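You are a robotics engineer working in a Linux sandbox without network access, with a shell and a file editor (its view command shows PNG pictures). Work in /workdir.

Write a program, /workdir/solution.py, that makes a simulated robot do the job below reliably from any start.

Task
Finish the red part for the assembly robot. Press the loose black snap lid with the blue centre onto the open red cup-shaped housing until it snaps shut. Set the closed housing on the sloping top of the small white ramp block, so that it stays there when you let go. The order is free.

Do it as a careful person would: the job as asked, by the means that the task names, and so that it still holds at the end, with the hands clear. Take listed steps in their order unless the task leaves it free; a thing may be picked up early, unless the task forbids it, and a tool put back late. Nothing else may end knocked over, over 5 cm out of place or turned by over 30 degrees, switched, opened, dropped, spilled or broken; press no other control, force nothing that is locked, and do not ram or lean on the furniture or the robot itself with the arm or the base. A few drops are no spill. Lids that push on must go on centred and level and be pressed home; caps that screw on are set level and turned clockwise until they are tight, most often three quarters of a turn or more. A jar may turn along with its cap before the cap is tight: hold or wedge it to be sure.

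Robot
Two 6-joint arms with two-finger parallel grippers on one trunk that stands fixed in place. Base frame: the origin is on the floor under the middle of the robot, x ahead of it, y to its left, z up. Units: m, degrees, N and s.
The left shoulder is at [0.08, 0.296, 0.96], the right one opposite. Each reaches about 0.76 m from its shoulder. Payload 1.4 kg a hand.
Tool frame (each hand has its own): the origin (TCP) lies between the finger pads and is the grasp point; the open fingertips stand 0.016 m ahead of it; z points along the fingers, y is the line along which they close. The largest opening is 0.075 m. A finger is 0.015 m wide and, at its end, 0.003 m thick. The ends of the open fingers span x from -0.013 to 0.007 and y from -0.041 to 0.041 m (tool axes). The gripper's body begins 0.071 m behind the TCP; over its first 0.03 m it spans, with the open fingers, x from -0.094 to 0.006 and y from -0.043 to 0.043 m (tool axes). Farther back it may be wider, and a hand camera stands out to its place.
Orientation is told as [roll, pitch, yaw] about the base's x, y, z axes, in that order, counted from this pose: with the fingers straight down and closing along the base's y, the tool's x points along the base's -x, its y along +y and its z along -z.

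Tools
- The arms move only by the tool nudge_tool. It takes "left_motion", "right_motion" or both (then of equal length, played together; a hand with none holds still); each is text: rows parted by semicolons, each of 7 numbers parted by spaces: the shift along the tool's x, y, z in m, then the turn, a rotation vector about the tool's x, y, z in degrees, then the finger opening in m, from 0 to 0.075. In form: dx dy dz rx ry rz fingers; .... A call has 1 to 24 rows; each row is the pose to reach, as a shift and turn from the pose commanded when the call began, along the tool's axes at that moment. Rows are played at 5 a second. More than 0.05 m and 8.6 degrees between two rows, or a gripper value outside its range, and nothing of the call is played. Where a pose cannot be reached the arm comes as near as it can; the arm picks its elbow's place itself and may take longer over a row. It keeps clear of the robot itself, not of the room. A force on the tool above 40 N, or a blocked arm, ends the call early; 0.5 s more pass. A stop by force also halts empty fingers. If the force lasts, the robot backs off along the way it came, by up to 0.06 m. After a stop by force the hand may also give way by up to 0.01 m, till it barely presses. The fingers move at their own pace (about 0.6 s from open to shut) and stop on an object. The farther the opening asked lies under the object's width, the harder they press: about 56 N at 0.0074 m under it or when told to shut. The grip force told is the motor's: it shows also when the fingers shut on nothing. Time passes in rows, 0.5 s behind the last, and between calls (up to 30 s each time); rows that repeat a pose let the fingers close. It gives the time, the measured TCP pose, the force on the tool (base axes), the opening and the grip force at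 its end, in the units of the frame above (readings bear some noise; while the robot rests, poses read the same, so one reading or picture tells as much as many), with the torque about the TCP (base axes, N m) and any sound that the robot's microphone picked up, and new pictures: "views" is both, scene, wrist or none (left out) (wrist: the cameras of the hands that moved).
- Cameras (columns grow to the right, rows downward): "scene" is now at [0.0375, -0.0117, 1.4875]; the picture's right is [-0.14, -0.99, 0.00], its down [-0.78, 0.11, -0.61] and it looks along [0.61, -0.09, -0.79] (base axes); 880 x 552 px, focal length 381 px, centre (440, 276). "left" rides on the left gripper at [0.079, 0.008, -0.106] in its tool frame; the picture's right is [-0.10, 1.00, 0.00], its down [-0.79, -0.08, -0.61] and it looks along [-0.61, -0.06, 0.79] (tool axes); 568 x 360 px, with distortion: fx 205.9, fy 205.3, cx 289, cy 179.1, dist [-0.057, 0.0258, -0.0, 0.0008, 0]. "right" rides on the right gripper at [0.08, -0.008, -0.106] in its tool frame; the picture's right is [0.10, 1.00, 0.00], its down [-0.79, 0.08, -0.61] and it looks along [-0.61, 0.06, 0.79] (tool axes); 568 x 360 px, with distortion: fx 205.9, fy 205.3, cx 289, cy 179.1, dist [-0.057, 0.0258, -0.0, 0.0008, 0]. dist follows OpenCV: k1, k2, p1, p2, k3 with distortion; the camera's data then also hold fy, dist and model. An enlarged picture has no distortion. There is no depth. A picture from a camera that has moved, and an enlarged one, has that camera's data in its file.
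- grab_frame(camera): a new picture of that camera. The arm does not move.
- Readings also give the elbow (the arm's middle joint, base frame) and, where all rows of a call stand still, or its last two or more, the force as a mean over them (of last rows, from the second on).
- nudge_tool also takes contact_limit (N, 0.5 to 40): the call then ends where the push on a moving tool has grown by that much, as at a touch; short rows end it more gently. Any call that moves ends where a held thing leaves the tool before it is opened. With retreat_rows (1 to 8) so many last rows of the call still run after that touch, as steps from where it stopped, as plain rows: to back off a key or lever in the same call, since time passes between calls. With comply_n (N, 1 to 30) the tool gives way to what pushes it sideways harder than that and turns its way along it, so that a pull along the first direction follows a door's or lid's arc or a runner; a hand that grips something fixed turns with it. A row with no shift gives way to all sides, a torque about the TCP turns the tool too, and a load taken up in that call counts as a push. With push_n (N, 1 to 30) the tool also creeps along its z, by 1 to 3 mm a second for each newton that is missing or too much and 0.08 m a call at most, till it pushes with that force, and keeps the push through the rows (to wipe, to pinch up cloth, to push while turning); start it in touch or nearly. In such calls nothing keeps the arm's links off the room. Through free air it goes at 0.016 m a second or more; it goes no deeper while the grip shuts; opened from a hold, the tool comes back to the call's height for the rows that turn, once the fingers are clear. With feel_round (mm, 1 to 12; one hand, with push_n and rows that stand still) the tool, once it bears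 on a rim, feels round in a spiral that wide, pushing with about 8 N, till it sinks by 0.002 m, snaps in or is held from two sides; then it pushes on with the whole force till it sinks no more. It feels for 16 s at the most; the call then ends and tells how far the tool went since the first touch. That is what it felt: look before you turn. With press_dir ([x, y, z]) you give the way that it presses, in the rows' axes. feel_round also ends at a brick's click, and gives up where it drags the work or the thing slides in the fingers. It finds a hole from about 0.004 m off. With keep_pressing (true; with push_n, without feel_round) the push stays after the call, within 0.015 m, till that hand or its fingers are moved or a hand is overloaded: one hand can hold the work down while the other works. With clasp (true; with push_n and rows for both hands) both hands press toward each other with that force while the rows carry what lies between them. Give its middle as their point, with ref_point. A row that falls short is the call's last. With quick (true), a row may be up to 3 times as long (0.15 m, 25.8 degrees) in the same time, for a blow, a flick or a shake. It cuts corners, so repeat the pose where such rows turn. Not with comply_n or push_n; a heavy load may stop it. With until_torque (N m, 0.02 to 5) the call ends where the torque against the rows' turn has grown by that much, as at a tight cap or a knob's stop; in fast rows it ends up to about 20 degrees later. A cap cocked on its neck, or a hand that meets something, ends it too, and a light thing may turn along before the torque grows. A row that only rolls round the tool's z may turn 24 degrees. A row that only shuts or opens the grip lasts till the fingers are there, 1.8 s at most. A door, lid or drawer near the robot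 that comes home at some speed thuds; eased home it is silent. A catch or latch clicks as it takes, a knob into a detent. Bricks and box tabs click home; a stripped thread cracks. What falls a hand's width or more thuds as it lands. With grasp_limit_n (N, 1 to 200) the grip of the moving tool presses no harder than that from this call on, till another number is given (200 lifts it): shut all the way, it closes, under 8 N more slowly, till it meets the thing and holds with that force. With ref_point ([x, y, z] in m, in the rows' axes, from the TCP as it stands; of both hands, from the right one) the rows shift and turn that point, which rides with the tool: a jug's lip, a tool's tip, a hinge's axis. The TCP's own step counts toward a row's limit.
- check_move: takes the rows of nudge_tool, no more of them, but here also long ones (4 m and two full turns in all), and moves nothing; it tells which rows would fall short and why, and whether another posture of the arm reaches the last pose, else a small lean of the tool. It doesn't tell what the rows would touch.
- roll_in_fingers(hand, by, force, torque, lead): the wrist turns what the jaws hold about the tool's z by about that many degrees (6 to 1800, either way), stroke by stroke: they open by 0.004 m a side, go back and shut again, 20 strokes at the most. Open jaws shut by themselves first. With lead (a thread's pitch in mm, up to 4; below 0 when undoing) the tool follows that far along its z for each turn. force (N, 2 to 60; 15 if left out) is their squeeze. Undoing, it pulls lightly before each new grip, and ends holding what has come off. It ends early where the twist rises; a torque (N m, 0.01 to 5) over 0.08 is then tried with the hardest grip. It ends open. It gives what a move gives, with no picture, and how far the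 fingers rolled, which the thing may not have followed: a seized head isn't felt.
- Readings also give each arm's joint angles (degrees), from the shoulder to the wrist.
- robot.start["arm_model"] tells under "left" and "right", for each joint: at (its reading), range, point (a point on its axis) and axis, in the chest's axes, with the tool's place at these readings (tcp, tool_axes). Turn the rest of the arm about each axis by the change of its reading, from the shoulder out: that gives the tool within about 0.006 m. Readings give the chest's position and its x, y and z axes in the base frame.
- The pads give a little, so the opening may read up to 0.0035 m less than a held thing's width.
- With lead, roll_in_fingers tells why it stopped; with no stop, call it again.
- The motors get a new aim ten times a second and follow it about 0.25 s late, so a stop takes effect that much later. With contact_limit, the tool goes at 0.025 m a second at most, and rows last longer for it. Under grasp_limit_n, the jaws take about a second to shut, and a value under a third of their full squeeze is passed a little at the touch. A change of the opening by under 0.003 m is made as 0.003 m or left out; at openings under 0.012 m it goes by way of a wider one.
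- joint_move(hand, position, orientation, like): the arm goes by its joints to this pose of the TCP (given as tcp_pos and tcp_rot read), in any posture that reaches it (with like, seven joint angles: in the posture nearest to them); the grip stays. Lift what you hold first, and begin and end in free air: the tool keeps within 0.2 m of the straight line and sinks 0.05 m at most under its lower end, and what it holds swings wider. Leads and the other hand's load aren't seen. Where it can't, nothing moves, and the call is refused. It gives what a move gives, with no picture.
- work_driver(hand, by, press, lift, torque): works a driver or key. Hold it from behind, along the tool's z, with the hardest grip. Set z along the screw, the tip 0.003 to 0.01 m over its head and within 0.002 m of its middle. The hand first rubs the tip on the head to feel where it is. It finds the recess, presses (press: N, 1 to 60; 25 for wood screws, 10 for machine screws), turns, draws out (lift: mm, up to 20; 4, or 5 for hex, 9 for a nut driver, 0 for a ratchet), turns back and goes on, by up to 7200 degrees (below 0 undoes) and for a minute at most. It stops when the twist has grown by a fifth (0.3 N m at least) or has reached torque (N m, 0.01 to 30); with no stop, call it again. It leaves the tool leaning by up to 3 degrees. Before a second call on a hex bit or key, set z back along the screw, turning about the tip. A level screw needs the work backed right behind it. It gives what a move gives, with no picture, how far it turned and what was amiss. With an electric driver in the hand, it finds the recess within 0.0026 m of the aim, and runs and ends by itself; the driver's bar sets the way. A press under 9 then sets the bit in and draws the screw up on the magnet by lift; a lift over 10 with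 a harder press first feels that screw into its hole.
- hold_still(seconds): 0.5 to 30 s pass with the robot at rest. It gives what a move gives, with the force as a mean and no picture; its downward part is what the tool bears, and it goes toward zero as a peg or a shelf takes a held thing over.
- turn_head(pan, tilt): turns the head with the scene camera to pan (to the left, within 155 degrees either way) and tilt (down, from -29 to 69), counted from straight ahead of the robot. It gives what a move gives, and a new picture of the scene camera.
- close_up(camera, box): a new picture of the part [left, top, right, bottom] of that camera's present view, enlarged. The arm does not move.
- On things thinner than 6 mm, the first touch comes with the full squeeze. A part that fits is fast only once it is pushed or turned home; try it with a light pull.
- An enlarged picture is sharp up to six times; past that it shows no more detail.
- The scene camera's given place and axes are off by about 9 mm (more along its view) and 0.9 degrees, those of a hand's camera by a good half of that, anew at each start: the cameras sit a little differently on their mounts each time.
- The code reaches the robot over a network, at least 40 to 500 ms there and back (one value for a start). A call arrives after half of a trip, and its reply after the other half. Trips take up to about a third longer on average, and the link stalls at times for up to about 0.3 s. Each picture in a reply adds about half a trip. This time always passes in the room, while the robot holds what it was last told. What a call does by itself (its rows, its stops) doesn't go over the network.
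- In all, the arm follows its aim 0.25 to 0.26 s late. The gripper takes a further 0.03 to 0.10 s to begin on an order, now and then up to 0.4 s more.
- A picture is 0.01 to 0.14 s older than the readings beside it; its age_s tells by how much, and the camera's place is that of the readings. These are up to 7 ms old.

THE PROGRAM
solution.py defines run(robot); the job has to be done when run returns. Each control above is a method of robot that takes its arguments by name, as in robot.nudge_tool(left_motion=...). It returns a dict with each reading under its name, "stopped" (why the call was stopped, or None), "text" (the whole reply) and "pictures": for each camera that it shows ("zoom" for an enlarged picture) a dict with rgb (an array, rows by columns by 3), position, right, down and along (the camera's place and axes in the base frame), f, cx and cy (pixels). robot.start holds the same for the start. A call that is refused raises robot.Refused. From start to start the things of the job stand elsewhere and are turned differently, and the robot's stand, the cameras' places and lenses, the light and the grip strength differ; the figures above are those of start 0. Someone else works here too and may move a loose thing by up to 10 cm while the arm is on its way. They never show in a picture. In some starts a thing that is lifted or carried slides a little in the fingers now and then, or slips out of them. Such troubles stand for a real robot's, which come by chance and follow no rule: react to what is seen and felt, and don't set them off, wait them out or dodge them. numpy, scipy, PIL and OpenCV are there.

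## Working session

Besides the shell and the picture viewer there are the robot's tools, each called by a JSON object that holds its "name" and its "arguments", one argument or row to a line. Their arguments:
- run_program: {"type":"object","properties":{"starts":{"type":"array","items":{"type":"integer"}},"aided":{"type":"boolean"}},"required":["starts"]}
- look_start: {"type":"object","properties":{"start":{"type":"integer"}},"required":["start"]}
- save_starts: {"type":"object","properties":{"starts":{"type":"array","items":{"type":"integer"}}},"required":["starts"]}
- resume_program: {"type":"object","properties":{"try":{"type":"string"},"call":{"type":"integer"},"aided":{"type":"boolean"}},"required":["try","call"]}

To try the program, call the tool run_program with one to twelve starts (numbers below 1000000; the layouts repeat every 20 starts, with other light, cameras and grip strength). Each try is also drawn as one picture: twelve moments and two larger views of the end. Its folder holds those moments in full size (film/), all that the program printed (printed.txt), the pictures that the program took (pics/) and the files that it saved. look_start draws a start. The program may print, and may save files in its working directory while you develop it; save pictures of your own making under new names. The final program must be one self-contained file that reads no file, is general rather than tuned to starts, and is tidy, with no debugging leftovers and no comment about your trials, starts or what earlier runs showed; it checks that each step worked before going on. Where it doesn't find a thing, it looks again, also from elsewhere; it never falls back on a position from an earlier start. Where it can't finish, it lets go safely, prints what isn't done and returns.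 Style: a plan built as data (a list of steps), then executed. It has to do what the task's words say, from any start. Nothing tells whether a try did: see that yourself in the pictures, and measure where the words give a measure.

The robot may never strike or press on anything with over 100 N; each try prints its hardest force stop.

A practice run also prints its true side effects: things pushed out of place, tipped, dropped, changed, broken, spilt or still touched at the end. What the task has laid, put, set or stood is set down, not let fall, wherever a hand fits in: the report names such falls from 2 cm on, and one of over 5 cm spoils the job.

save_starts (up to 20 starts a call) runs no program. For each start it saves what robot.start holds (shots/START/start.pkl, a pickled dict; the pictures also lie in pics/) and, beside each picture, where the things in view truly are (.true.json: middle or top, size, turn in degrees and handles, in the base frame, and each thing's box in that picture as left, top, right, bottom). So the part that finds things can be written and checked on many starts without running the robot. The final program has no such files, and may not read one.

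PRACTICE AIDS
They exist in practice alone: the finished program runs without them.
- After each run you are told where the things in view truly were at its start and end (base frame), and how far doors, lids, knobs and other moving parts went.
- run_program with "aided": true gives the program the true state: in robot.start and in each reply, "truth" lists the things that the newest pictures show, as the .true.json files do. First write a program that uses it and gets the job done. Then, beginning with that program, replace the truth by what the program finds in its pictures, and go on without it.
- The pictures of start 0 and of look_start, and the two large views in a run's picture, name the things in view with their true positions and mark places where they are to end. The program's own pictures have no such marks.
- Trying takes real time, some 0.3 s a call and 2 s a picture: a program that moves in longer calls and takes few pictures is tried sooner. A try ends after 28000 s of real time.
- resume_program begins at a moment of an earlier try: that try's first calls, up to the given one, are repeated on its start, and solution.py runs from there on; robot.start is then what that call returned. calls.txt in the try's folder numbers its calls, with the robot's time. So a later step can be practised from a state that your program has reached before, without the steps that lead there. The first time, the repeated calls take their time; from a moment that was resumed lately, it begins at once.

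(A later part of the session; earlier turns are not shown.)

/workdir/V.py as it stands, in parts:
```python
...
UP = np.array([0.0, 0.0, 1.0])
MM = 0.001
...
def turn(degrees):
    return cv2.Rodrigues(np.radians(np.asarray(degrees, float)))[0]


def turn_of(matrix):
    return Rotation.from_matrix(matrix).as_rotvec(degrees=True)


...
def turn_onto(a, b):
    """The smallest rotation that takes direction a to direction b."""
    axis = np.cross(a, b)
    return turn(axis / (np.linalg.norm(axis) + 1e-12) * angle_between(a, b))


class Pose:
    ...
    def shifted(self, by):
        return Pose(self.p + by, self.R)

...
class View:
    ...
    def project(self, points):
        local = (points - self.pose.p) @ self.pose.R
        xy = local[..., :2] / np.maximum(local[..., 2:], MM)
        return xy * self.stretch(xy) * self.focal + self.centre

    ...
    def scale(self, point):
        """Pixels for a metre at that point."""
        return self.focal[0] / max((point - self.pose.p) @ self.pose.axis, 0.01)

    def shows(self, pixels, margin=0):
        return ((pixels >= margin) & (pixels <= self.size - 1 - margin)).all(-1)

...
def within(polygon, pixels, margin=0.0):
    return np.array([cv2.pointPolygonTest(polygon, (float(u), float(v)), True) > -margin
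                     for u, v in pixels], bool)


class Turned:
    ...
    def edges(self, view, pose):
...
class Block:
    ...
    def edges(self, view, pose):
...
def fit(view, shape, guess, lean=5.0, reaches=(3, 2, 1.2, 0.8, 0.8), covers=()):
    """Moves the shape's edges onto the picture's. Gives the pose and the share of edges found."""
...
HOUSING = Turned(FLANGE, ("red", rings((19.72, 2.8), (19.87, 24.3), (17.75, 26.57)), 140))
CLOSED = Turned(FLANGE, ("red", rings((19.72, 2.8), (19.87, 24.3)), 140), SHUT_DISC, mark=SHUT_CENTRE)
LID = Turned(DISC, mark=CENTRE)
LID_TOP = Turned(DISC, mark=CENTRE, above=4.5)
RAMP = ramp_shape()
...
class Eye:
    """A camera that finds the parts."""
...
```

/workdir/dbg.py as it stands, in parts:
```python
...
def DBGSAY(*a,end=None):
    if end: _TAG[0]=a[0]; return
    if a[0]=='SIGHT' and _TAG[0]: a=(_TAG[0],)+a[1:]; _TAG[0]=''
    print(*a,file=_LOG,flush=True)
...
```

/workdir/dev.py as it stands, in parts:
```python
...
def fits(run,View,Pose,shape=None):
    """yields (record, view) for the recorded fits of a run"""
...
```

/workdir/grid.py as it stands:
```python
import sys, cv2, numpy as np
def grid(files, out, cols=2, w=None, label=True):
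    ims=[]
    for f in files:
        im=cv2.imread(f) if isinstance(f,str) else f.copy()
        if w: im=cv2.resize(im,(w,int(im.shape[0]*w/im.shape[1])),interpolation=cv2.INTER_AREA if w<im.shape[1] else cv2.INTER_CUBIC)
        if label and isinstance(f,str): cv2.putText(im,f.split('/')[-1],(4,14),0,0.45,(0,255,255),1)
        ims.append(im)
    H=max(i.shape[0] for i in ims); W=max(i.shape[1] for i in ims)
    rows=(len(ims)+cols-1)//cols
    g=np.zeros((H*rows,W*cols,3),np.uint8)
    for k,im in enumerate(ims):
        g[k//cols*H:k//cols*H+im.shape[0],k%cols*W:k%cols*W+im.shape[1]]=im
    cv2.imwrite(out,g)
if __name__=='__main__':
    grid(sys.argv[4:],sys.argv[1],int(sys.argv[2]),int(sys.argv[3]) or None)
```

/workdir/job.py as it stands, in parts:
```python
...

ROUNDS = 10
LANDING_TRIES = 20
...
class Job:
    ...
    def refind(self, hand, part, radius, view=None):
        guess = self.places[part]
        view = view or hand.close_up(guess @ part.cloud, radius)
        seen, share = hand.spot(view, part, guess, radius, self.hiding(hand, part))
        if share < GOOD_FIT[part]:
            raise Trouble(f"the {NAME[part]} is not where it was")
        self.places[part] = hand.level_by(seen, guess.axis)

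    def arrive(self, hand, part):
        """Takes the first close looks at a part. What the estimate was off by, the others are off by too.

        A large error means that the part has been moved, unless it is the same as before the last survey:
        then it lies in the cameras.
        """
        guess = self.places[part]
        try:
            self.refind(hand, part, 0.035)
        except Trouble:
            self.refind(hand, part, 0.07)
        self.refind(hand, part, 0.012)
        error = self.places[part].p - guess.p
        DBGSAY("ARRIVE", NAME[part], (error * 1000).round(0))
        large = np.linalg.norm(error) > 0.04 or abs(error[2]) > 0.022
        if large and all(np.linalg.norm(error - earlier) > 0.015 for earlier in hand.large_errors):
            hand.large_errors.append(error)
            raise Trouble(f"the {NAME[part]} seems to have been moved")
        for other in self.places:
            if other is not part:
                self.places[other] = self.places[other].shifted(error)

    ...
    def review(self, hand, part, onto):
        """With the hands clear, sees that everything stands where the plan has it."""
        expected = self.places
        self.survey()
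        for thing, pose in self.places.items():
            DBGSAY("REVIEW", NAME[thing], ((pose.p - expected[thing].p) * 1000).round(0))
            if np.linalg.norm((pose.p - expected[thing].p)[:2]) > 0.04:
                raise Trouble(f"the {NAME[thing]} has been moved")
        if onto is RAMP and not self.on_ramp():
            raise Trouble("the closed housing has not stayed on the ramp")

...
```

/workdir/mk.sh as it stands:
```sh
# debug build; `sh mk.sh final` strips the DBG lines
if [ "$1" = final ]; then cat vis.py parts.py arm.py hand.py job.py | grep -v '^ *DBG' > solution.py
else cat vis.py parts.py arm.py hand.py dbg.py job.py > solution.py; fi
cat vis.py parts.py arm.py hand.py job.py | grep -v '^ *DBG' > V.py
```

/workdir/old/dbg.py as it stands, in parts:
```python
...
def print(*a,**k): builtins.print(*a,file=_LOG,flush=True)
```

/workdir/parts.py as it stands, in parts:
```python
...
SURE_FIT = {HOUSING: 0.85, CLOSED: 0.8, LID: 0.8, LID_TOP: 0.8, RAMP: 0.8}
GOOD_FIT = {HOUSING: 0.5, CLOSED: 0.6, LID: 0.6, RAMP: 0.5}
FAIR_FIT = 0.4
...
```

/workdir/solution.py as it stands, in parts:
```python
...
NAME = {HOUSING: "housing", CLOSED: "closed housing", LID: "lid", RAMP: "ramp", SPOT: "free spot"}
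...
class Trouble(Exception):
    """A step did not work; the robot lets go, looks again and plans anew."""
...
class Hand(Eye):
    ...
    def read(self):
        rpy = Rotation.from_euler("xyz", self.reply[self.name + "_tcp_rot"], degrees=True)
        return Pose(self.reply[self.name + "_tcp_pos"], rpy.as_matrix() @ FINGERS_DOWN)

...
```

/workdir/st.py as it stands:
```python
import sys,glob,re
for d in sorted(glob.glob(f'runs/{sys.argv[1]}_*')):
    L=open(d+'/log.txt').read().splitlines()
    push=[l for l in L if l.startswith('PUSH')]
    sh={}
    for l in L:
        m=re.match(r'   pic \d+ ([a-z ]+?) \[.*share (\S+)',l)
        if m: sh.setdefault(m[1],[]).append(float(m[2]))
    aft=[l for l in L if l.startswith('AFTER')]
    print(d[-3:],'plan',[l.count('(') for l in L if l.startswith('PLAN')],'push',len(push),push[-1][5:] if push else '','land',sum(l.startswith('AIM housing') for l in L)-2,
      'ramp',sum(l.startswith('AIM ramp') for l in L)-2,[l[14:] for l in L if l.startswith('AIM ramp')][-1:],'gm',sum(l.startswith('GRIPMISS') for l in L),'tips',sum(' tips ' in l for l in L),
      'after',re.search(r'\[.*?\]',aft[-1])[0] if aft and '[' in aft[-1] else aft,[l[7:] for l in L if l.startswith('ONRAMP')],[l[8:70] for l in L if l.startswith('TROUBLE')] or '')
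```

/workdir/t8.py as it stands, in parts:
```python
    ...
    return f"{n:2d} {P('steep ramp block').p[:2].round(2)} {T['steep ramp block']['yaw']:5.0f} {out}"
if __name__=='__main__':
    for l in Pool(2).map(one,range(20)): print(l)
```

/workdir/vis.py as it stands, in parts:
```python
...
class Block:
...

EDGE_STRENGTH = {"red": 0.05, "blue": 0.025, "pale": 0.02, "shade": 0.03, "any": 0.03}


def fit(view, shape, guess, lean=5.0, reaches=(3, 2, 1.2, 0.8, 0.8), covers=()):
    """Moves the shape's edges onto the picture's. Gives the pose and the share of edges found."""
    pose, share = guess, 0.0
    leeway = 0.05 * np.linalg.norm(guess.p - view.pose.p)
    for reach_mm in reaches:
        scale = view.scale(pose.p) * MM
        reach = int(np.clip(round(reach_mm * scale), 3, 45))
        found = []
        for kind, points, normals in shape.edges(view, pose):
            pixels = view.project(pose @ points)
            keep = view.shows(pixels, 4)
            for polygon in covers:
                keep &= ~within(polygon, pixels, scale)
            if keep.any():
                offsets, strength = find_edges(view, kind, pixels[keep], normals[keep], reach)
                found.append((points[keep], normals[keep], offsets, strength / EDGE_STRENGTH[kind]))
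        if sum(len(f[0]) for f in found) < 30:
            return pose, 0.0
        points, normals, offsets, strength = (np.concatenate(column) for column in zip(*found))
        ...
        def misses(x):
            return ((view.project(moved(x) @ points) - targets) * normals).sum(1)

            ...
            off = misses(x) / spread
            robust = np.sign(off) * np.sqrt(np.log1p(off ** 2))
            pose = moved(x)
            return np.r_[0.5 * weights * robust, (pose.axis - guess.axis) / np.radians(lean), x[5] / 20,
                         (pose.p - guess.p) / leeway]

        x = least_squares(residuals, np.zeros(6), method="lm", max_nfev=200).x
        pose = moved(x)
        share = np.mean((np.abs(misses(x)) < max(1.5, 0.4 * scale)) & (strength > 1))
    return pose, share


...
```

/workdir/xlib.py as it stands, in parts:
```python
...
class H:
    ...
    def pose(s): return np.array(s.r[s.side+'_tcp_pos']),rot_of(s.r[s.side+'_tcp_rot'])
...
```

```bash
cd /workdir && export OMP_NUM_THREADS=1 && cat > t11.py <<'E'
from V import *
import dev,time
cases={'runs/030_start196':(88,89),'runs/030_start233':(93,94),'runs/030_start253':(91,92),'runs/029_start215':(7,),'runs/029_start209':(51,),'runs/031_start222':(61,)}
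rng=np.random.default_rng(0)
for run,ns in cases.items():
    for r,v in dev.fits(run,View,Pose,('ramp',)):
        if r['n'] not in ns: continue
        p,s=r['pose'],r['share']; out=[]
        q=p
        for k in range(3):
            q,s2=fit(v,RAMP,q,6.0,covers=r['covers']); out.append(round(s2,2))
        res=[]
        t0=time.time()
        for ax in v.pose.R.T:
            for w in (-1,1):
                d=ax*w*(0.006 if ax@v.pose.axis>.9 else 0.002)
                g=Pose(p.p+d,turn_onto(p.axis,r['guess'].axis)@p.R)
                res.append(fit(v,RAMP,g,6.0,covers=r['covers']))
        b=max(res,key=lambda x:x[1])
        print(run[-3:],r['n'],round(s,2),'again',out,'nudged',[round(float(x[1]),2) for x in res],'shift',((b[0].p-p.p)*1000).round(1),'turn',turn_of(b[0].R@p.R.T).round(1),'lean0',turn_of(turn_onto(UP,p.axis)).round(1),round(time.time()-t0,1))
E
python3 t11.py 2>&1 | sed 's/np.float64//g'
```

```text
196 88 0.54 again [(0.54), (0.53), (0.54)] nudged [0.7, 0.66, 0.54, 0.64, 0.54, 0.66] shift [ 0.7  0.4 -1.4] turn [2.4 2.  1.6] lean0 [-2.3 -1.   0. ] 0.6
196 89 0.51 again [(0.5), (0.5), (0.5)] nudged [0.7, 0.51, 0.5, 0.72, 0.5, 0.72] shift [-0.2 -0.2  1.4] turn [3.1 1.6 1.6] lean0 [-0.2  0.   0. ] 0.7
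233 93 0.69 again [(0.67), (0.67), (0.68)] nudged [0.67, 0.68, 0.67, 0.67, 0.53, 0.53] shift [-0.  0.  0.] turn [0. 0. 0.] lean0 [-0.9 -0.1  0. ] 0.5
233 94 0.56 again [(0.55), (0.56), (0.56)] nudged [0.56, 0.54, 0.54, 0.54, 0.43, 0.36] shift [ 0. -0. -0.] turn [-0.  0. -0.] lean0 [-0.   0.1  0. ] 0.7
253 91 0.72 again [(0.71), (0.71), (0.71)] nudged [0.71, 0.7, 0.7, 0.71, 0.52, 0.56] shift [ 0. -0. -0.] turn [-0. -0. -0.] lean0 [-0.8 -0.1  0. ] 0.6
253 92 0.56 again [(0.56), (0.56), (0.56)] nudged [0.56, 0.56, 0.56, 0.56, 0.39, 0.36] shift [ 0. -0. -0.] turn [-0.  0. -0.] lean0 [-0.3 -0.2  0. ] 0.5
215 7 0.51 again [(0.5), (0.5), (0.5)] nudged [0.5, 0.5, 0.5, 0.5, 0.51, 0.8] shift [ 3.4  0.1 -0.8] turn [0.8 2.4 0.4] lean0 [-0.1  3.1  0. ] 0.7
209 51 0.64 again [(0.64), (0.64), (0.64)] nudged [0.64, 0.64, 0.64, 0.64, 0.64, 0.64] shift [ 0. -0. -0.] turn [-0.  0.  0.] lean0 [ 0.2 -0.4  0. ] 0.4
222 61 0.65 again [(0.64), (0.65), (0.64)] nudged [0.65, 0.64, 0.64, 0.64, 0.65, 0.65] shift [ 0.  0. -0.] turn [-0.  0. -0.] lean0 [-0.8  0.6  0. ] 1.0
```

```bash
cd /workdir && sed -i 's/GOOD_FIT = {HOUSING: 0.5, CLOSED: 0.6, LID: 0.6, RAMP: 0.5}/GOOD_FIT = {HOUSING: 0.5, CLOSED: 0.6, LID: 0.6, RAMP: 0.45}/' parts.py && cat > exp6.py <<'E'

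# ---- test build only: a badly mounted head camera
_take = Eye.take
_off = [np.zeros(3)]
def _biased(self, reply):
    view = _take(self, reply)
    if self.name == "scene":
        view.pose = view.pose.shifted(_off[0])
    return view
Eye.take = _biased
_run = run
def run(robot):
    rng = np.random.default_rng(int(np.asarray(robot.start["pictures"]["scene"]["rgb"], np.int64).sum()))
    _off[0] = turn(UP * rng.uniform(0, 360)) @ (0.04, 0, 0)
    DBGSAY("BIAS", _off[0])
    _run(robot)
E
sh mk.sh
```

```text
(no output)
```

{"name": "run_program", "arguments": {
  "starts": [231]
}}

```text
start 231: the program ran to its end; ended at 220 s after 173 calls; force stops 0; side effects: none; picture: runs/032_start231/film.png
truly, at the start (base frame, m): flanged housing middle [0.476, 0.08, 0.932], turned 39.0 degrees; steep ramp block middle [0.515, 0.195, 0.938], turned 92.0 degrees; card box middle [0.645, 0.238, 0.95], turned 21.0 degrees; fixture board middle [0.669, 0.474, 0.923], turned 0.0 degrees; snap lid middle [0.5, -0.129, 0.925], turned 0.0 degrees
truly, at the end (base frame, m): flanged housing middle [0.514, 0.204, 0.951], turned 68.0 degrees; steep ramp block middle [0.514, 0.194, 0.938], turned 93.0 degrees; workpiece middle [0.499, 0.71, 0.933], turned 50.0 degrees; workpiece middle [0.473, 0.746, 0.933], turned 0.0 degrees; bench scale tare button middle [0.594, -0.579, 0.939], slid to -0.0 (shut 0.0, open 0.002); snap lid middle [0.513, 0.209, 0.964], turned 48.0 degrees; small plastic case middle [0.407, 0.568, 0.662], turned 0.0 degrees; fixture board middle [0.669, 0.474, 0.923], turned 0.0 degrees; blue kit tray middle [0.665, -0.324, 0.926], turned 0.0 degrees
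truly, parts that move: bench scale tare button slides from 0 (shut) to 2 (open) mm: -0 at the start, -0 to -0 on the way, -0 at the end
A step failed: the closed housing seems to have been moved.
Done: the lid is snapped shut and the closed housing stands on the ramp.
```

```bash
cd /workdir && python3 st.py 032; grep -E "^(ARRIVE|PLAN|TROUBLE)" runs/032_start231/log.txt; cat exp6.py >> solution.py
```

```text
231 plan [3, 1] push 2 16.0 True land 5 ramp 1 ['0.0'] gm 6 tips 5 after [ 0.36  0.02 -0.21] ['[-0.1  5.6 -0.4]'] ['the closed housing seems to have been moved']
PLAN [('r', 'housing', 'free spot'), ('r', 'lid', 'housing'), ('l', 'closed housing', 'ramp')]
ARRIVE housing [13. 31.  9.]
ARRIVE lid [19. 20.  6.]
ARRIVE housing [-8.  8.  0.]
ARRIVE closed housing [ 28.  32. -13.]
TROUBLE the closed housing seems to have been moved
PLAN [('l', 'closed housing', 'ramp')]
ARRIVE closed housing [ 25.  32. -10.]
ARRIVE ramp [-2. -9.  0.]
```

{"name": "run_program", "arguments": {
  "starts": [235,236,237,238,239,240,245,248]
}}

```text
start 235: the program ran to its end; ended at 266 s after 188 calls; force stops 0; side effects: none; picture: runs/033_start235/film.png
truly, at the start (base frame, m): flanged housing middle [0.508, 0.031, 0.932], turned -104.0 degrees; steep ramp block middle [0.559, 0.201, 0.938], turned -14.0 degrees; bench scale tare button middle [0.594, -0.531, 0.939], slid to -0.0 (shut 0.0, open 0.002); card box middle [0.645, 0.438, 0.95], turned 21.0 degrees; snap lid middle [0.5, -0.081, 0.925], turned 0.0 degrees
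truly, at the end (base frame, m): flanged housing middle [0.568, 0.195, 0.951], turned -84.0 degrees; steep ramp block middle [0.56, 0.201, 0.938], turned -14.0 degrees; card box middle [0.645, 0.438, 0.95], turned 21.0 degrees; snap lid middle [0.573, 0.193, 0.964], turned 51.0 degrees
truly, parts that move: bench scale tare button slides from 0 (shut) to 2 (open) mm: -0 at the start, -0 to -0 on the way, -0 at the end; feed belt key slides from 0 (shut) to 3 (open) mm: -0 at the start, -0 to -0 on the way, -0 at the end; gauge probe slides from 0 (shut) to 50 (open) mm: -0 at the start, -0 to -0 on the way, -0 at the end; place key slides from 0 (shut) to 3 (open) mm: -0 at the start, -0 to -0 on the way, -0 at the end
A step failed: the lid is hard to reach.
A step failed: the lid seems to have been moved.
A step failed: the ramp has been moved.
Done: the lid is snapped shut and the closed housing stands on the ramp.

start 236: the program ran to its end; ended at 140 s after 89 calls; force stops 0; side effects: none; picture: runs/033_start236/film.png
truly, at the start (base frame, m): flanged housing middle [0.498, 0.092, 0.932], turned -173.0 degrees; steep ramp block middle [0.492, 0.36, 0.938], turned -34.0 degrees; snap lid middle [0.5, 0.025, 0.925], turned 0.0 degrees; card box middle [0.645, 0.388, 0.95], turned 21.0 degrees; bench scale tare button middle [0.594, -0.425, 0.939], slid to -0.0 (shut 0.0, open 0.002)
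truly, at the end (base frame, m): flanged housing middle [0.499, 0.353, 0.951], turned -143.0 degrees; steep ramp block middle [0.492, 0.36, 0.938], turned -34.0 degrees; snap lid middle [0.504, 0.35, 0.964], turned 37.0 degrees; bench scale tare button middle [0.594, -0.425, 0.939], slid to -0.0 (shut 0.0, open 0.002); card box middle [0.645, 0.388, 0.95], turned 21.0 degrees
truly, parts that move: bench scale tare button slides from 0 (shut) to 2 (open) mm: -0 at the start, -0 to -0 on the way, -0 at the end
Done: the lid is snapped shut and the closed housing stands on the ramp.

start 237: the program ran to its end; ended at 339 s after 272 calls; force stops 0; side effects: none; picture: runs/033_start237/film.png
truly, at the start (base frame, m): flanged housing middle [0.502, -0.059, 0.932], turned 82.0 degrees; steep ramp block middle [0.52, 0.049, 0.938], turned 23.0 degrees; card box middle [0.645, 0.238, 0.95], turned 21.0 degrees; fixture board middle [0.669, 0.474, 0.923], turned 0.0 degrees; snap lid middle [0.5, -0.135, 0.925], turned 0.0 degrees
truly, at the end (base frame, m): flanged housing middle [0.531, 0.048, 0.951], turned 97.0 degrees; steep ramp block middle [0.52, 0.049, 0.938], turned 23.0 degrees; workpiece middle [0.499, 0.71, 0.933], turned 50.0 degrees; workpiece middle [0.473, 0.746, 0.933], turned 0.0 degrees; bench scale tare button middle [0.594, -0.585, 0.939], slid to -0.0 (shut 0.0, open 0.002); small plastic case middle [0.407, 0.568, 0.662], turned 0.0 degrees; fixture board middle [0.669, 0.474, 0.923], turned 0.0 degrees; blue kit tray middle [0.665, -0.33, 0.926], turned 0.0 degrees; bench scale middle [0.68, -0.53, 0.929], turned -90.0 degrees; workpiece middle [0.665, -0.305, 0.936], turned 120.0 degrees
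truly, parts that move: bench scale tare button slides from 0 (shut) to 2 (open) mm: -0 at the start, -0 to -0 on the way, -0 at the end
A step failed: the ramp has been moved.
Done: the lid is snapped shut and the closed housing stands on the ramp.

start 238: the program ran to its end; ended at 179 s after 161 calls; force stops 0; side effects: none; picture: runs/033_start238/film.png
truly, at the start (base frame, m): flanged housing middle [0.56, 0.097, 0.932], turned -35.0 degrees; steep ramp block middle [0.432, 0.126, 0.938], turned -175.0 degrees; card box middle [0.645, 0.338, 0.95], turned 21.0 degrees; bench scale tare button middle [0.594, -0.515, 0.939], slid to -0.0 (shut 0.0, open 0.002); snap lid middle [0.5, -0.065, 0.925], turned 0.0 degrees
truly, at the end (base frame, m): flanged housing middle [0.422, 0.129, 0.951], turned -43.0 degrees; steep ramp block middle [0.432, 0.126, 0.938], turned -175.0 degrees; snap lid middle [0.416, 0.129, 0.964], turned 39.0 degrees; card box middle [0.645, 0.338, 0.95], turned 21.0 degrees; bench scale middle [0.68, -0.46, 0.929], turned -90.0 degrees; fixture board middle [0.669, 0.574, 0.923], turned 0.0 degrees
truly, parts that move: bench scale tare button slides from 0 (shut) to 2 (open) mm: -0 at the start, -0 to -0 on the way, -0 at the end; feed belt key slides from 0 (shut) to 3 (open) mm: -0 at the start, -0 to -0 on the way, -0 at the end
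A step failed: the closed housing has been moved.
Done: the lid is snapped shut and the closed housing stands on the ramp.

start 239: the program ran to its end; ended at 194 s after 130 calls; force stops 0; side effects: none; picture: runs/033_start239/film.png
truly, at the start (base frame, m): flanged housing middle [0.456, -0.086, 0.932], turned -138.0 degrees; steep ramp block middle [0.495, 0.101, 0.938], turned -64.0 degrees; card box middle [0.645, 0.338, 0.95], turned 21.0 degrees; snap lid middle [0.5, -0.187, 0.925], turned 0.0 degrees; bench scale tare button middle [0.594, -0.637, 0.939], slid to -0.0 (shut 0.0, open 0.002)
truly, at the end (base frame, m): flanged housing middle [0.499, 0.092, 0.951], turned -118.0 degrees; steep ramp block middle [0.495, 0.101, 0.938], turned -64.0 degrees; bench scale tare button middle [0.594, -0.637, 0.939], slid to -0.0 (shut 0.0, open 0.002); card box middle [0.645, 0.338, 0.95], turned 21.0 degrees; workpiece middle [0.499, 0.81, 0.933], turned 50.0 degrees; blue kit tray middle [0.665, -0.382, 0.926], turned 0.0 degrees
truly, parts that move: bench scale tare button slides from 0 (shut) to 2 (open) mm: -0 at the start, -0 to -0 on the way, -0 at the end; feed belt key slides from 0 (shut) to 3 (open) mm: -0 at the start, -0 to -0 on the way, -0 at the end; place key slides from 0 (shut) to 3 (open) mm: -0 at the start, -0 to -0 on the way, -0 at the end
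A step failed: the lid seems to have been moved.
A step failed: the ramp has been moved.
A step failed: the closed housing seems to have been moved.
Done: the lid is snapped shut and the closed housing stands on the ramp.

start 240: the program ran to its end; ended at 292 s after 197 calls; force stops 0; side effects: none; picture: runs/033_start240/film.png
truly, at the start (base frame, m): flanged housing middle [0.514, -0.045, 0.932], turned 53.0 degrees; steep ramp block middle [0.576, 0.085, 0.938], turned 52.0 degrees; snap lid middle [0.55, -0.111, 0.925], turned 0.0 degrees; card box middle [0.695, 0.288, 0.95], turned 21.0 degrees; workpiece middle [0.715, -0.281, 0.936], turned 120.0 degrees; blue kit tray middle [0.715, -0.306, 0.926], turned 0.0 degrees
truly, at the end (base frame, m): flanged housing middle [0.584, 0.091, 0.951], turned 80.0 degrees; steep ramp block middle [0.576, 0.084, 0.938], turned 52.0 degrees; bench scale tare button middle [0.644, -0.561, 0.939], slid to -0.0 (shut 0.0, open 0.002); workpiece middle [0.549, 0.76, 0.933], turned 50.0 degrees; workpiece middle [0.523, 0.796, 0.933], turned 0.0 degrees
truly, parts that move: bench scale tare button slides from 0 (shut) to 2 (open) mm: -0 at the start, -0 to -0 on the way, -0 at the end
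A step failed: the housing seems to have been moved.
A step failed: the ramp has been moved.
A step failed: the ramp has been moved.
A step failed: the closed housing seems to have been moved.
A step failed: the ramp has been moved.
Done: the lid is snapped shut and the closed housing stands on the ramp.

start 245: the program ran to its end; ended at 377 s after 259 calls; force stops 0; side effects: none; picture: runs/033_start245/film.png
truly, at the start (base frame, m): flanged housing middle [0.423, 0.08, 0.932], turned 84.0 degrees; steep ramp block middle [0.49, 0.076, 0.938], turned -93.0 degrees; bench scale tare button middle [0.594, -0.518, 0.939], slid to -0.0 (shut 0.0, open 0.002); card box middle [0.645, 0.438, 0.95], turned 21.0 degrees; snap lid middle [0.5, -0.068, 0.925], turned 0.0 degrees
truly, at the end (base frame, m): flanged housing middle [0.515, -0.009, 0.951], turned 51.0 degrees; steep ramp block middle [0.519, 0.0, 0.938], turned -95.0 degrees; bench scale tare button middle [0.594, -0.518, 0.939], slid to -0.0 (shut 0.0, open 0.002); card box middle [0.645, 0.438, 0.95], turned 21.0 degrees; gauge probe middle [0.655, -0.625, 1.092], slid to -0.0 (shut 0.0, open 0.05); bench scale middle [0.68, -0.463, 0.929], turned -90.0 degrees
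truly, parts that move: bench scale tare button slides from 0 (shut) to 2 (open) mm: -0 at the start, -0 to -0 on the way, -0 at the end; gauge probe slides from 0 (shut) to 50 (open) mm: -0 at the start, -0 to -0 on the way, -0 at the end; feed belt key slides from 0 (shut) to 3 (open) mm: -0 at the start, -0 to -0 on the way, -0 at the end; place key slides from 0 (shut) to 3 (open) mm: -0 at the start, -0 to -0 on the way, -0 at the end
A step failed: the lid seems to have been moved.
A step failed: the ramp has been moved.
A step failed: the closed housing seems to have been moved.
A step failed: the ramp seems to have been moved.
A step failed: the ramp has been moved.
Done: the lid is snapped shut and the closed housing stands on the ramp.

start 248: the program ran to its end; ended at 223 s after 194 calls; force stops 0; side effects: none; picture: runs/033_start248/film.png
truly, at the start (base frame, m): flanged housing middle [0.531, -0.01, 0.932], turned -26.0 degrees; steep ramp block middle [0.452, 0.053, 0.938], turned -6.0 degrees; card box middle [0.645, 0.338, 0.95], turned 21.0 degrees; snap lid middle [0.5, -0.183, 0.925], turned 0.0 degrees; bench scale tare button middle [0.594, -0.633, 0.939], slid to -0.0 (shut 0.0, open 0.002); blue kit tray middle [0.665, -0.378, 0.926], turned 0.0 degrees
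truly, at the end (base frame, m): flanged housing middle [0.439, 0.107, 0.951], turned -18.0 degrees; steep ramp block middle [0.43, 0.113, 0.938], turned -6.0 degrees; bench scale tare button middle [0.594, -0.633, 0.939], slid to -0.0 (shut 0.0, open 0.002); snap lid middle [0.445, 0.107, 0.964], turned 44.0 degrees; card box middle [0.645, 0.338, 0.95], turned 21.0 degrees; blue kit tray middle [0.665, -0.378, 0.926], turned 0.0 degrees; workpiece middle [0.665, -0.353, 0.936], turned 120.0 degrees; workpiece middle [0.499, 0.81, 0.933], turned 50.0 degrees; fixture board middle [0.669, 0.574, 0.923], turned 0.0 degrees
truly, parts that move: bench scale tare button slides from 0 (shut) to 2 (open) mm: -0 at the start, -0 to -0 on the way, -0 at the end; feed belt key slides from 0 (shut) to 3 (open) mm: -0 at the start, -0 to -0 on the way, -0 at the end; place key slides from 0 (shut) to 3 (open) mm: -0 at the start, -0 to -0 on the way, -0 at the end
A step failed: the housing seems to have been moved.
A step failed: the ramp has been moved.
A step failed: the ramp has been moved.
Done: the lid is snapped shut and the closed housing stands on the ramp.
```

```bash
cd /workdir && sh mk.sh; python3 st.py 033 | cut -c1-330; for d in runs/033*; do grep -E "^(BIAS|ARRIVE)" $d/log.txt | tr '\n' ' ' | sed 's/  */ /g;s/ARRIVE //g'; echo; done
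```

```text
235 plan [2, 3, 2, 1] push 1 16.0 True land 2 ramp 1 ['8.0'] gm 12 tips 4 after [-0.02 -0.   -0.01] ['[ 1.7 -0.7  0.1]'] ['the lid is hard to reach', 'the lid seems to have been moved', 'the ramp has been moved']
236 plan [2] push 1 18.0 True land 1 ramp 1 ['0.0'] gm 5 tips 2 after [-0.11  0.06 -0.01] ['[0.  0.  2.6]'] 
237 plan [2, 0] push 14 18.0 True land 18 ramp 2 ['7.6'] gm 4 tips 4 after [ 0.36  0.03 -0.21] ['[3.2 1.7 0.9]'] ['the ramp has been moved']
238 plan [3, 0] push 3 16.0 True land 2 ramp 1 ['0.0'] gm 5 tips 4 after [ 0.45 -0.01 -0.21] ['[0.  1.2 0.2]'] ['the closed housing has been moved']
239 plan [2, 2, 1, 1] push 1 8.0 True land 5 ramp 2 ['7.8'] gm 4 tips 4 after [ 0.09  0.01 -0.01] ['[-2.6  0.3  3.9]'] ['the lid seems to have been moved', 'the ramp has been moved', 'the closed housing seems to have been moved']
240 plan [3, 3, 2, 1, 1, 0] push 3 16.0 True land 1 ramp 1 ['11.2'] gm 7 tips 5 after [ 0.48 -0.02  0.28] ['[ 0.1  3.4 -0.4]'] ['the housing seems to have been moved', 'the ramp has been moved', 'the ramp has been moved', 'the closed housing seems to have been moved', 'the ramp has been moved']
245 plan [2, 2, 1, 1, 1, 0] push 7 20.0 True land 5 ramp 2 ['0.0'] gm 7 tips 4 after [ 0.23 -0.01 -0.1 ] ['[ 0.1 -1.8  0.9]'] ['the lid seems to have been moved', 'the ramp has been moved', 'the closed housing seems to have been moved', 'the ramp seems to have been moved', 'the ramp has been moved']
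248 plan [3, 3, 2, 0] push 4 16.0 True land 3 ramp 1 ['7.9'] gm 5 tips 4 after [ 0.28  0.03 -0.27] ['[-0.1  2.   0.2]'] ['the housing seems to have been moved', 'the ramp has been moved', 'the ramp has been moved']
BIAS [0.0039 0.0398 0. ] lid [ 8. -35. -11.] housing [ 10. -36. -9.] lid [ 4. -44. -4.] lid [ 4. -43. -4.] housing [-1. 1. -1.] closed housing [ 7. -30. -10.] ramp [ 7. -5. 2.] 
BIAS [0.0204 0.0344 0. ] lid [ -8. -31. 6.] housing [ 2. 2. -1.] closed housing [ -7. -30. 5.] ramp [ 2. 9. -5.] 
BIAS [-0.0003 0.04 0. ] lid [ 4. -30. 6.] housing [1. 3. 1.] closed housing [ 15. -32. -9.] ramp [-1. -4. 1.] 
BIAS [0.04 0.0004 0. ] housing [-29. -4. -3.] lid [-30. -4. -0.] housing [-5. -2. 2.] closed housing [-33. -8. -1.] ramp [-1. 2. -1.] 
BIAS [0.0125 0.038 0. ] lid [ -4. -45. -7.] lid [ -5. -45. -7.] housing [0. 1. 0.] closed housing [ -5. -40. -4.] closed housing [ -5. -40. -4.] ramp [ 2. 7. -1.] 
BIAS [0.0188 0.0353 0. ] housing [ 5. -46. -6.] housing [ 4. -45. -6.] lid [ 4. -45. -5.] housing [-2. -1. 0.] closed housing [ 2. -43. -2.] closed housing [ 2. -43. -2.] ramp [ 4. 2. -2.] 
BIAS [-0.0065 -0.0395 0. ] lid [11. 41. -6.] lid [11. 41. -6.] housing [ 4. -1. 1.] closed housing [15. 48. -5.] closed housing [12. 47. -6.] ramp [ 36. -17. 35.] closed housing [12. 39. -6.] ramp [ 5. 1. -0.] 
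BIAS [-0.0317 0.0244 0. ] housing [ 31. -31. -4.] housing [ 31. -31. -4.] lid [ 20. -21. 4.] housing [5. 4. 2.] closed housing [ 34. -24. -3.] ramp [ 3. -6. -2.] 
```

```bash
cd /workdir && grep -B6 "ARRIVE ramp \[ 36" runs/033_start245/log.txt | cut -c1-140; n=$(grep -B3 "ARRIVE ramp \[ 36" runs/033_start245/log.txt | grep pic | awk '{printf "runs/033_start245/dbg_%03d.jpg ", $2}'); python3 grid.py view/a.png 3 480 $n
```

```text
   l t280.4 at [489.1  76.6 990.3] q [ 34.2  41.   48.5  69.1 109.4  -1.3] lag [ 0.38  0.26  0.39 -0.18  0.73 -0.28] F [-9.0, 7.1, -4.7] w 0
      miss r,t,z [ 0.3  1.1 -1.1]
   pic 80 closed housing [0.4931 0.0841 0.9654] lean [20.6 -1.9] share 0.79
   pic 81 ramp [0.4984 0.0204 0.9271] lean [-4.8 -8.4] share 0.38
   pic 82 ramp [0.5288 0.0613 0.9469] lean [-1.1  1.4] share 0.45
   pic 83 ramp [0.5292 0.063  0.9465] lean [1.9 2.7] share 0.55
ARRIVE ramp [ 36. -17.  35.]
```

View /workdir/view/a.png

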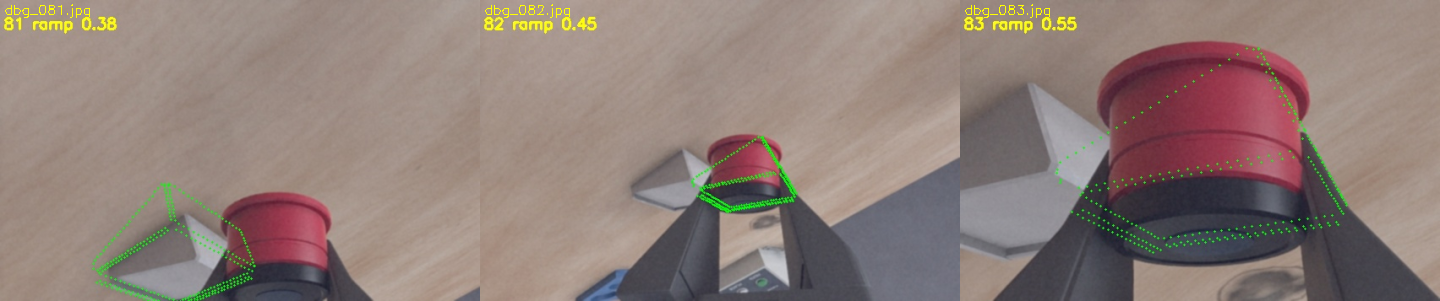

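```bash
cd /workdir && export OMP_NUM_THREADS=1 && cat > t12.py <<'E'
from V import *
import dev,glob,sys
from multiprocessing import Pool
SH={'ramp':RAMP,'housing':HOUSING,'lid':LID,'closed housing':CLOSED,'lid top':LID_TOP}
def one(run):
    out=[]
    for r,v in dev.fits(run,View,Pose):
        if r['share']<0.4: continue
        tot=vis=0; pose=r['pose']; scale=v.scale(pose.p)*MM
        for kind,points,normals in SH[r['shape']].edges(v,pose):
            px=v.project(pose@points); keep=v.shows(px,4)
            for poly in r['covers']: keep&=~within(poly,px,scale)
            tot+=len(px); vis+=keep.sum()
        out.append((run[5:],r['n'],r['shape'],r['radius'],vis/tot,r['share']))
    return out
if __name__=='__main__':
    R=sum(Pool(2).map(one,sorted(glob.glob('runs/029*')+glob.glob('runs/03[013]*'))),[])
    for s in SH:
        a=sorted([r for r in R if r[2]==s],key=lambda r:r[4])
        print(s,len(a),np.percentile([r[4] for r in a],(0,1,5,25,50)).round(2),'found/all',np.percentile([r[4]*r[5] for r in a],(0,1,5,25,50)).round(2))
        for r in a[:6]: print('    ',r[0],r[1],r[3],round(r[4],2),round(r[5],2))
E
python3 t12.py
```

```text
ramp 448 [0.3  0.6  0.69 0.77 1.  ] found/all [0.14 0.41 0.5  0.59 0.69]
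     033_start245 82 0.07 0.3 0.45
     033_start245 83 0.012 0.3 0.55
     031_start224 72 0.008 0.57 0.77
     031_start224 70 0.008 0.58 0.75
     029_start204 94 0.008 0.59 0.78
     031_start224 68 0.008 0.6 0.73
housing 873 [0.62 0.64 0.65 0.69 0.74] found/all [0.28 0.52 0.63 0.67 0.72]
     030_start233 55 0.008 0.62 1.0
     031_start227 40 0.008 0.62 0.94
     031_start226 7 0.035 0.62 0.45
     030_start253 78 0.008 0.63 0.98
     029_start219 54 0.008 0.63 1.0
     029_start219 56 0.008 0.63 0.99
lid 346 [0.91 1.   1.   1.   1.  ] found/all [0.4  0.84 0.86 0.93 0.97]
     033_start239 7 0.035 0.91 0.96
     029_start200 4 0.03 1.0 0.98
     029_start200 13 0.03 1.0 0.98
     029_start200 16 0.035 1.0 0.98
     029_start200 17 0.012 1.0 1.0
     029_start200 18 0.015 1.0 0.96
closed housing 703 [0.71 0.8  1.   1.   1.  ] found/all [0.42 0.63 0.74 0.87 0.95]
     029_start215 72 0.035 0.71 1.0
     029_start215 73 0.012 0.73 0.99
     029_start215 57 0.035 0.77 1.0
     029_start215 58 0.012 0.77 1.0
     029_start215 92 0.035 0.77 1.0
     029_start215 93 0.012 0.78 1.0
lid top 666 [1. 1. 1. 1. 1.] found/all [0.75 0.81 0.84 0.91 0.95]
     029_start200 23 0.008 1.0 0.98
     029_start200 24 0.008 1.0 0.93
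     029_start200 25 0.008 1.0 0.97
     029_start200 28 0.008 1.0 0.86
     029_start200 30 0.008 1.0 0.83
     029_start200 32 0.008 1.0 0.84
```

```bash
cd /workdir && python3 - <<'E'
v=open('vis.py').read()
v=v.replace('''        found = []
        for kind, points, normals in shape.edges(view, pose):
            pixels = view.project(pose @ points)
            keep''','''        found, wanted = [], 0
        for kind, points, normals in shape.edges(view, pose):
            wanted += LEAST_SHOWN * len(points)
            pixels = view.project(pose @ points)
            keep''')
v=v.replace('''        share = np.mean((np.abs(misses(x)) < max(1.5, 0.4 * scale)) & (strength > 1))
''','''        matched = (np.abs(misses(x)) < max(1.5, 0.4 * scale)) & (strength > 1)
        share = matched.sum() / max(len(matched), wanted)
''')
v=v.replace('''"shade": 0.03, "any": 0.03}
''','''"shade": 0.03, "any": 0.03}
LEAST_SHOWN = 0.6       # edges that are hidden beyond this part of them count as not found
''')
open('vis.py','w').write(v)
s=open('job.py').read()
s=s.replace('''        for thing, pose in self.places.items():
            DBGSAY("REVIEW", NAME[thing], ((pose.p - expected[thing].p) * 1000).round(0))
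            if np.linalg.norm((pose.p - expected[thing].p)[:2]) > 0.04:
                raise Trouble(f"the {NAME[thing]} has been moved")
''','''        errors = [(pose.p - expected[thing].p)[:2] for thing, pose in self.places.items()]
        DBGSAY("REVIEW", *((e * 1000).round(0) for e in errors))
        if np.linalg.norm(np.ptp(errors, axis=0)) > 0.03:
            raise Trouble("a part has been moved")
''')
s=s.replace('''        except Trouble:
            self.refind(hand, part, 0.07)
''','''        except Trouble:
            if hand.load:
                raise
            self.refind(hand, part, 0.07)
''')
s=s.replace('ROUNDS = 10','ROUNDS = 14')
open('job.py','w').write(s)
E
grep -n "LEAST_SHOWN" vis.py; sh mk.sh; python3 -m py_compile solution.py
```

```text
239:LEAST_SHOWN = 0.6       # edges that are hidden beyond this part of them count as not found
251:            wanted += LEAST_SHOWN * len(points)
```

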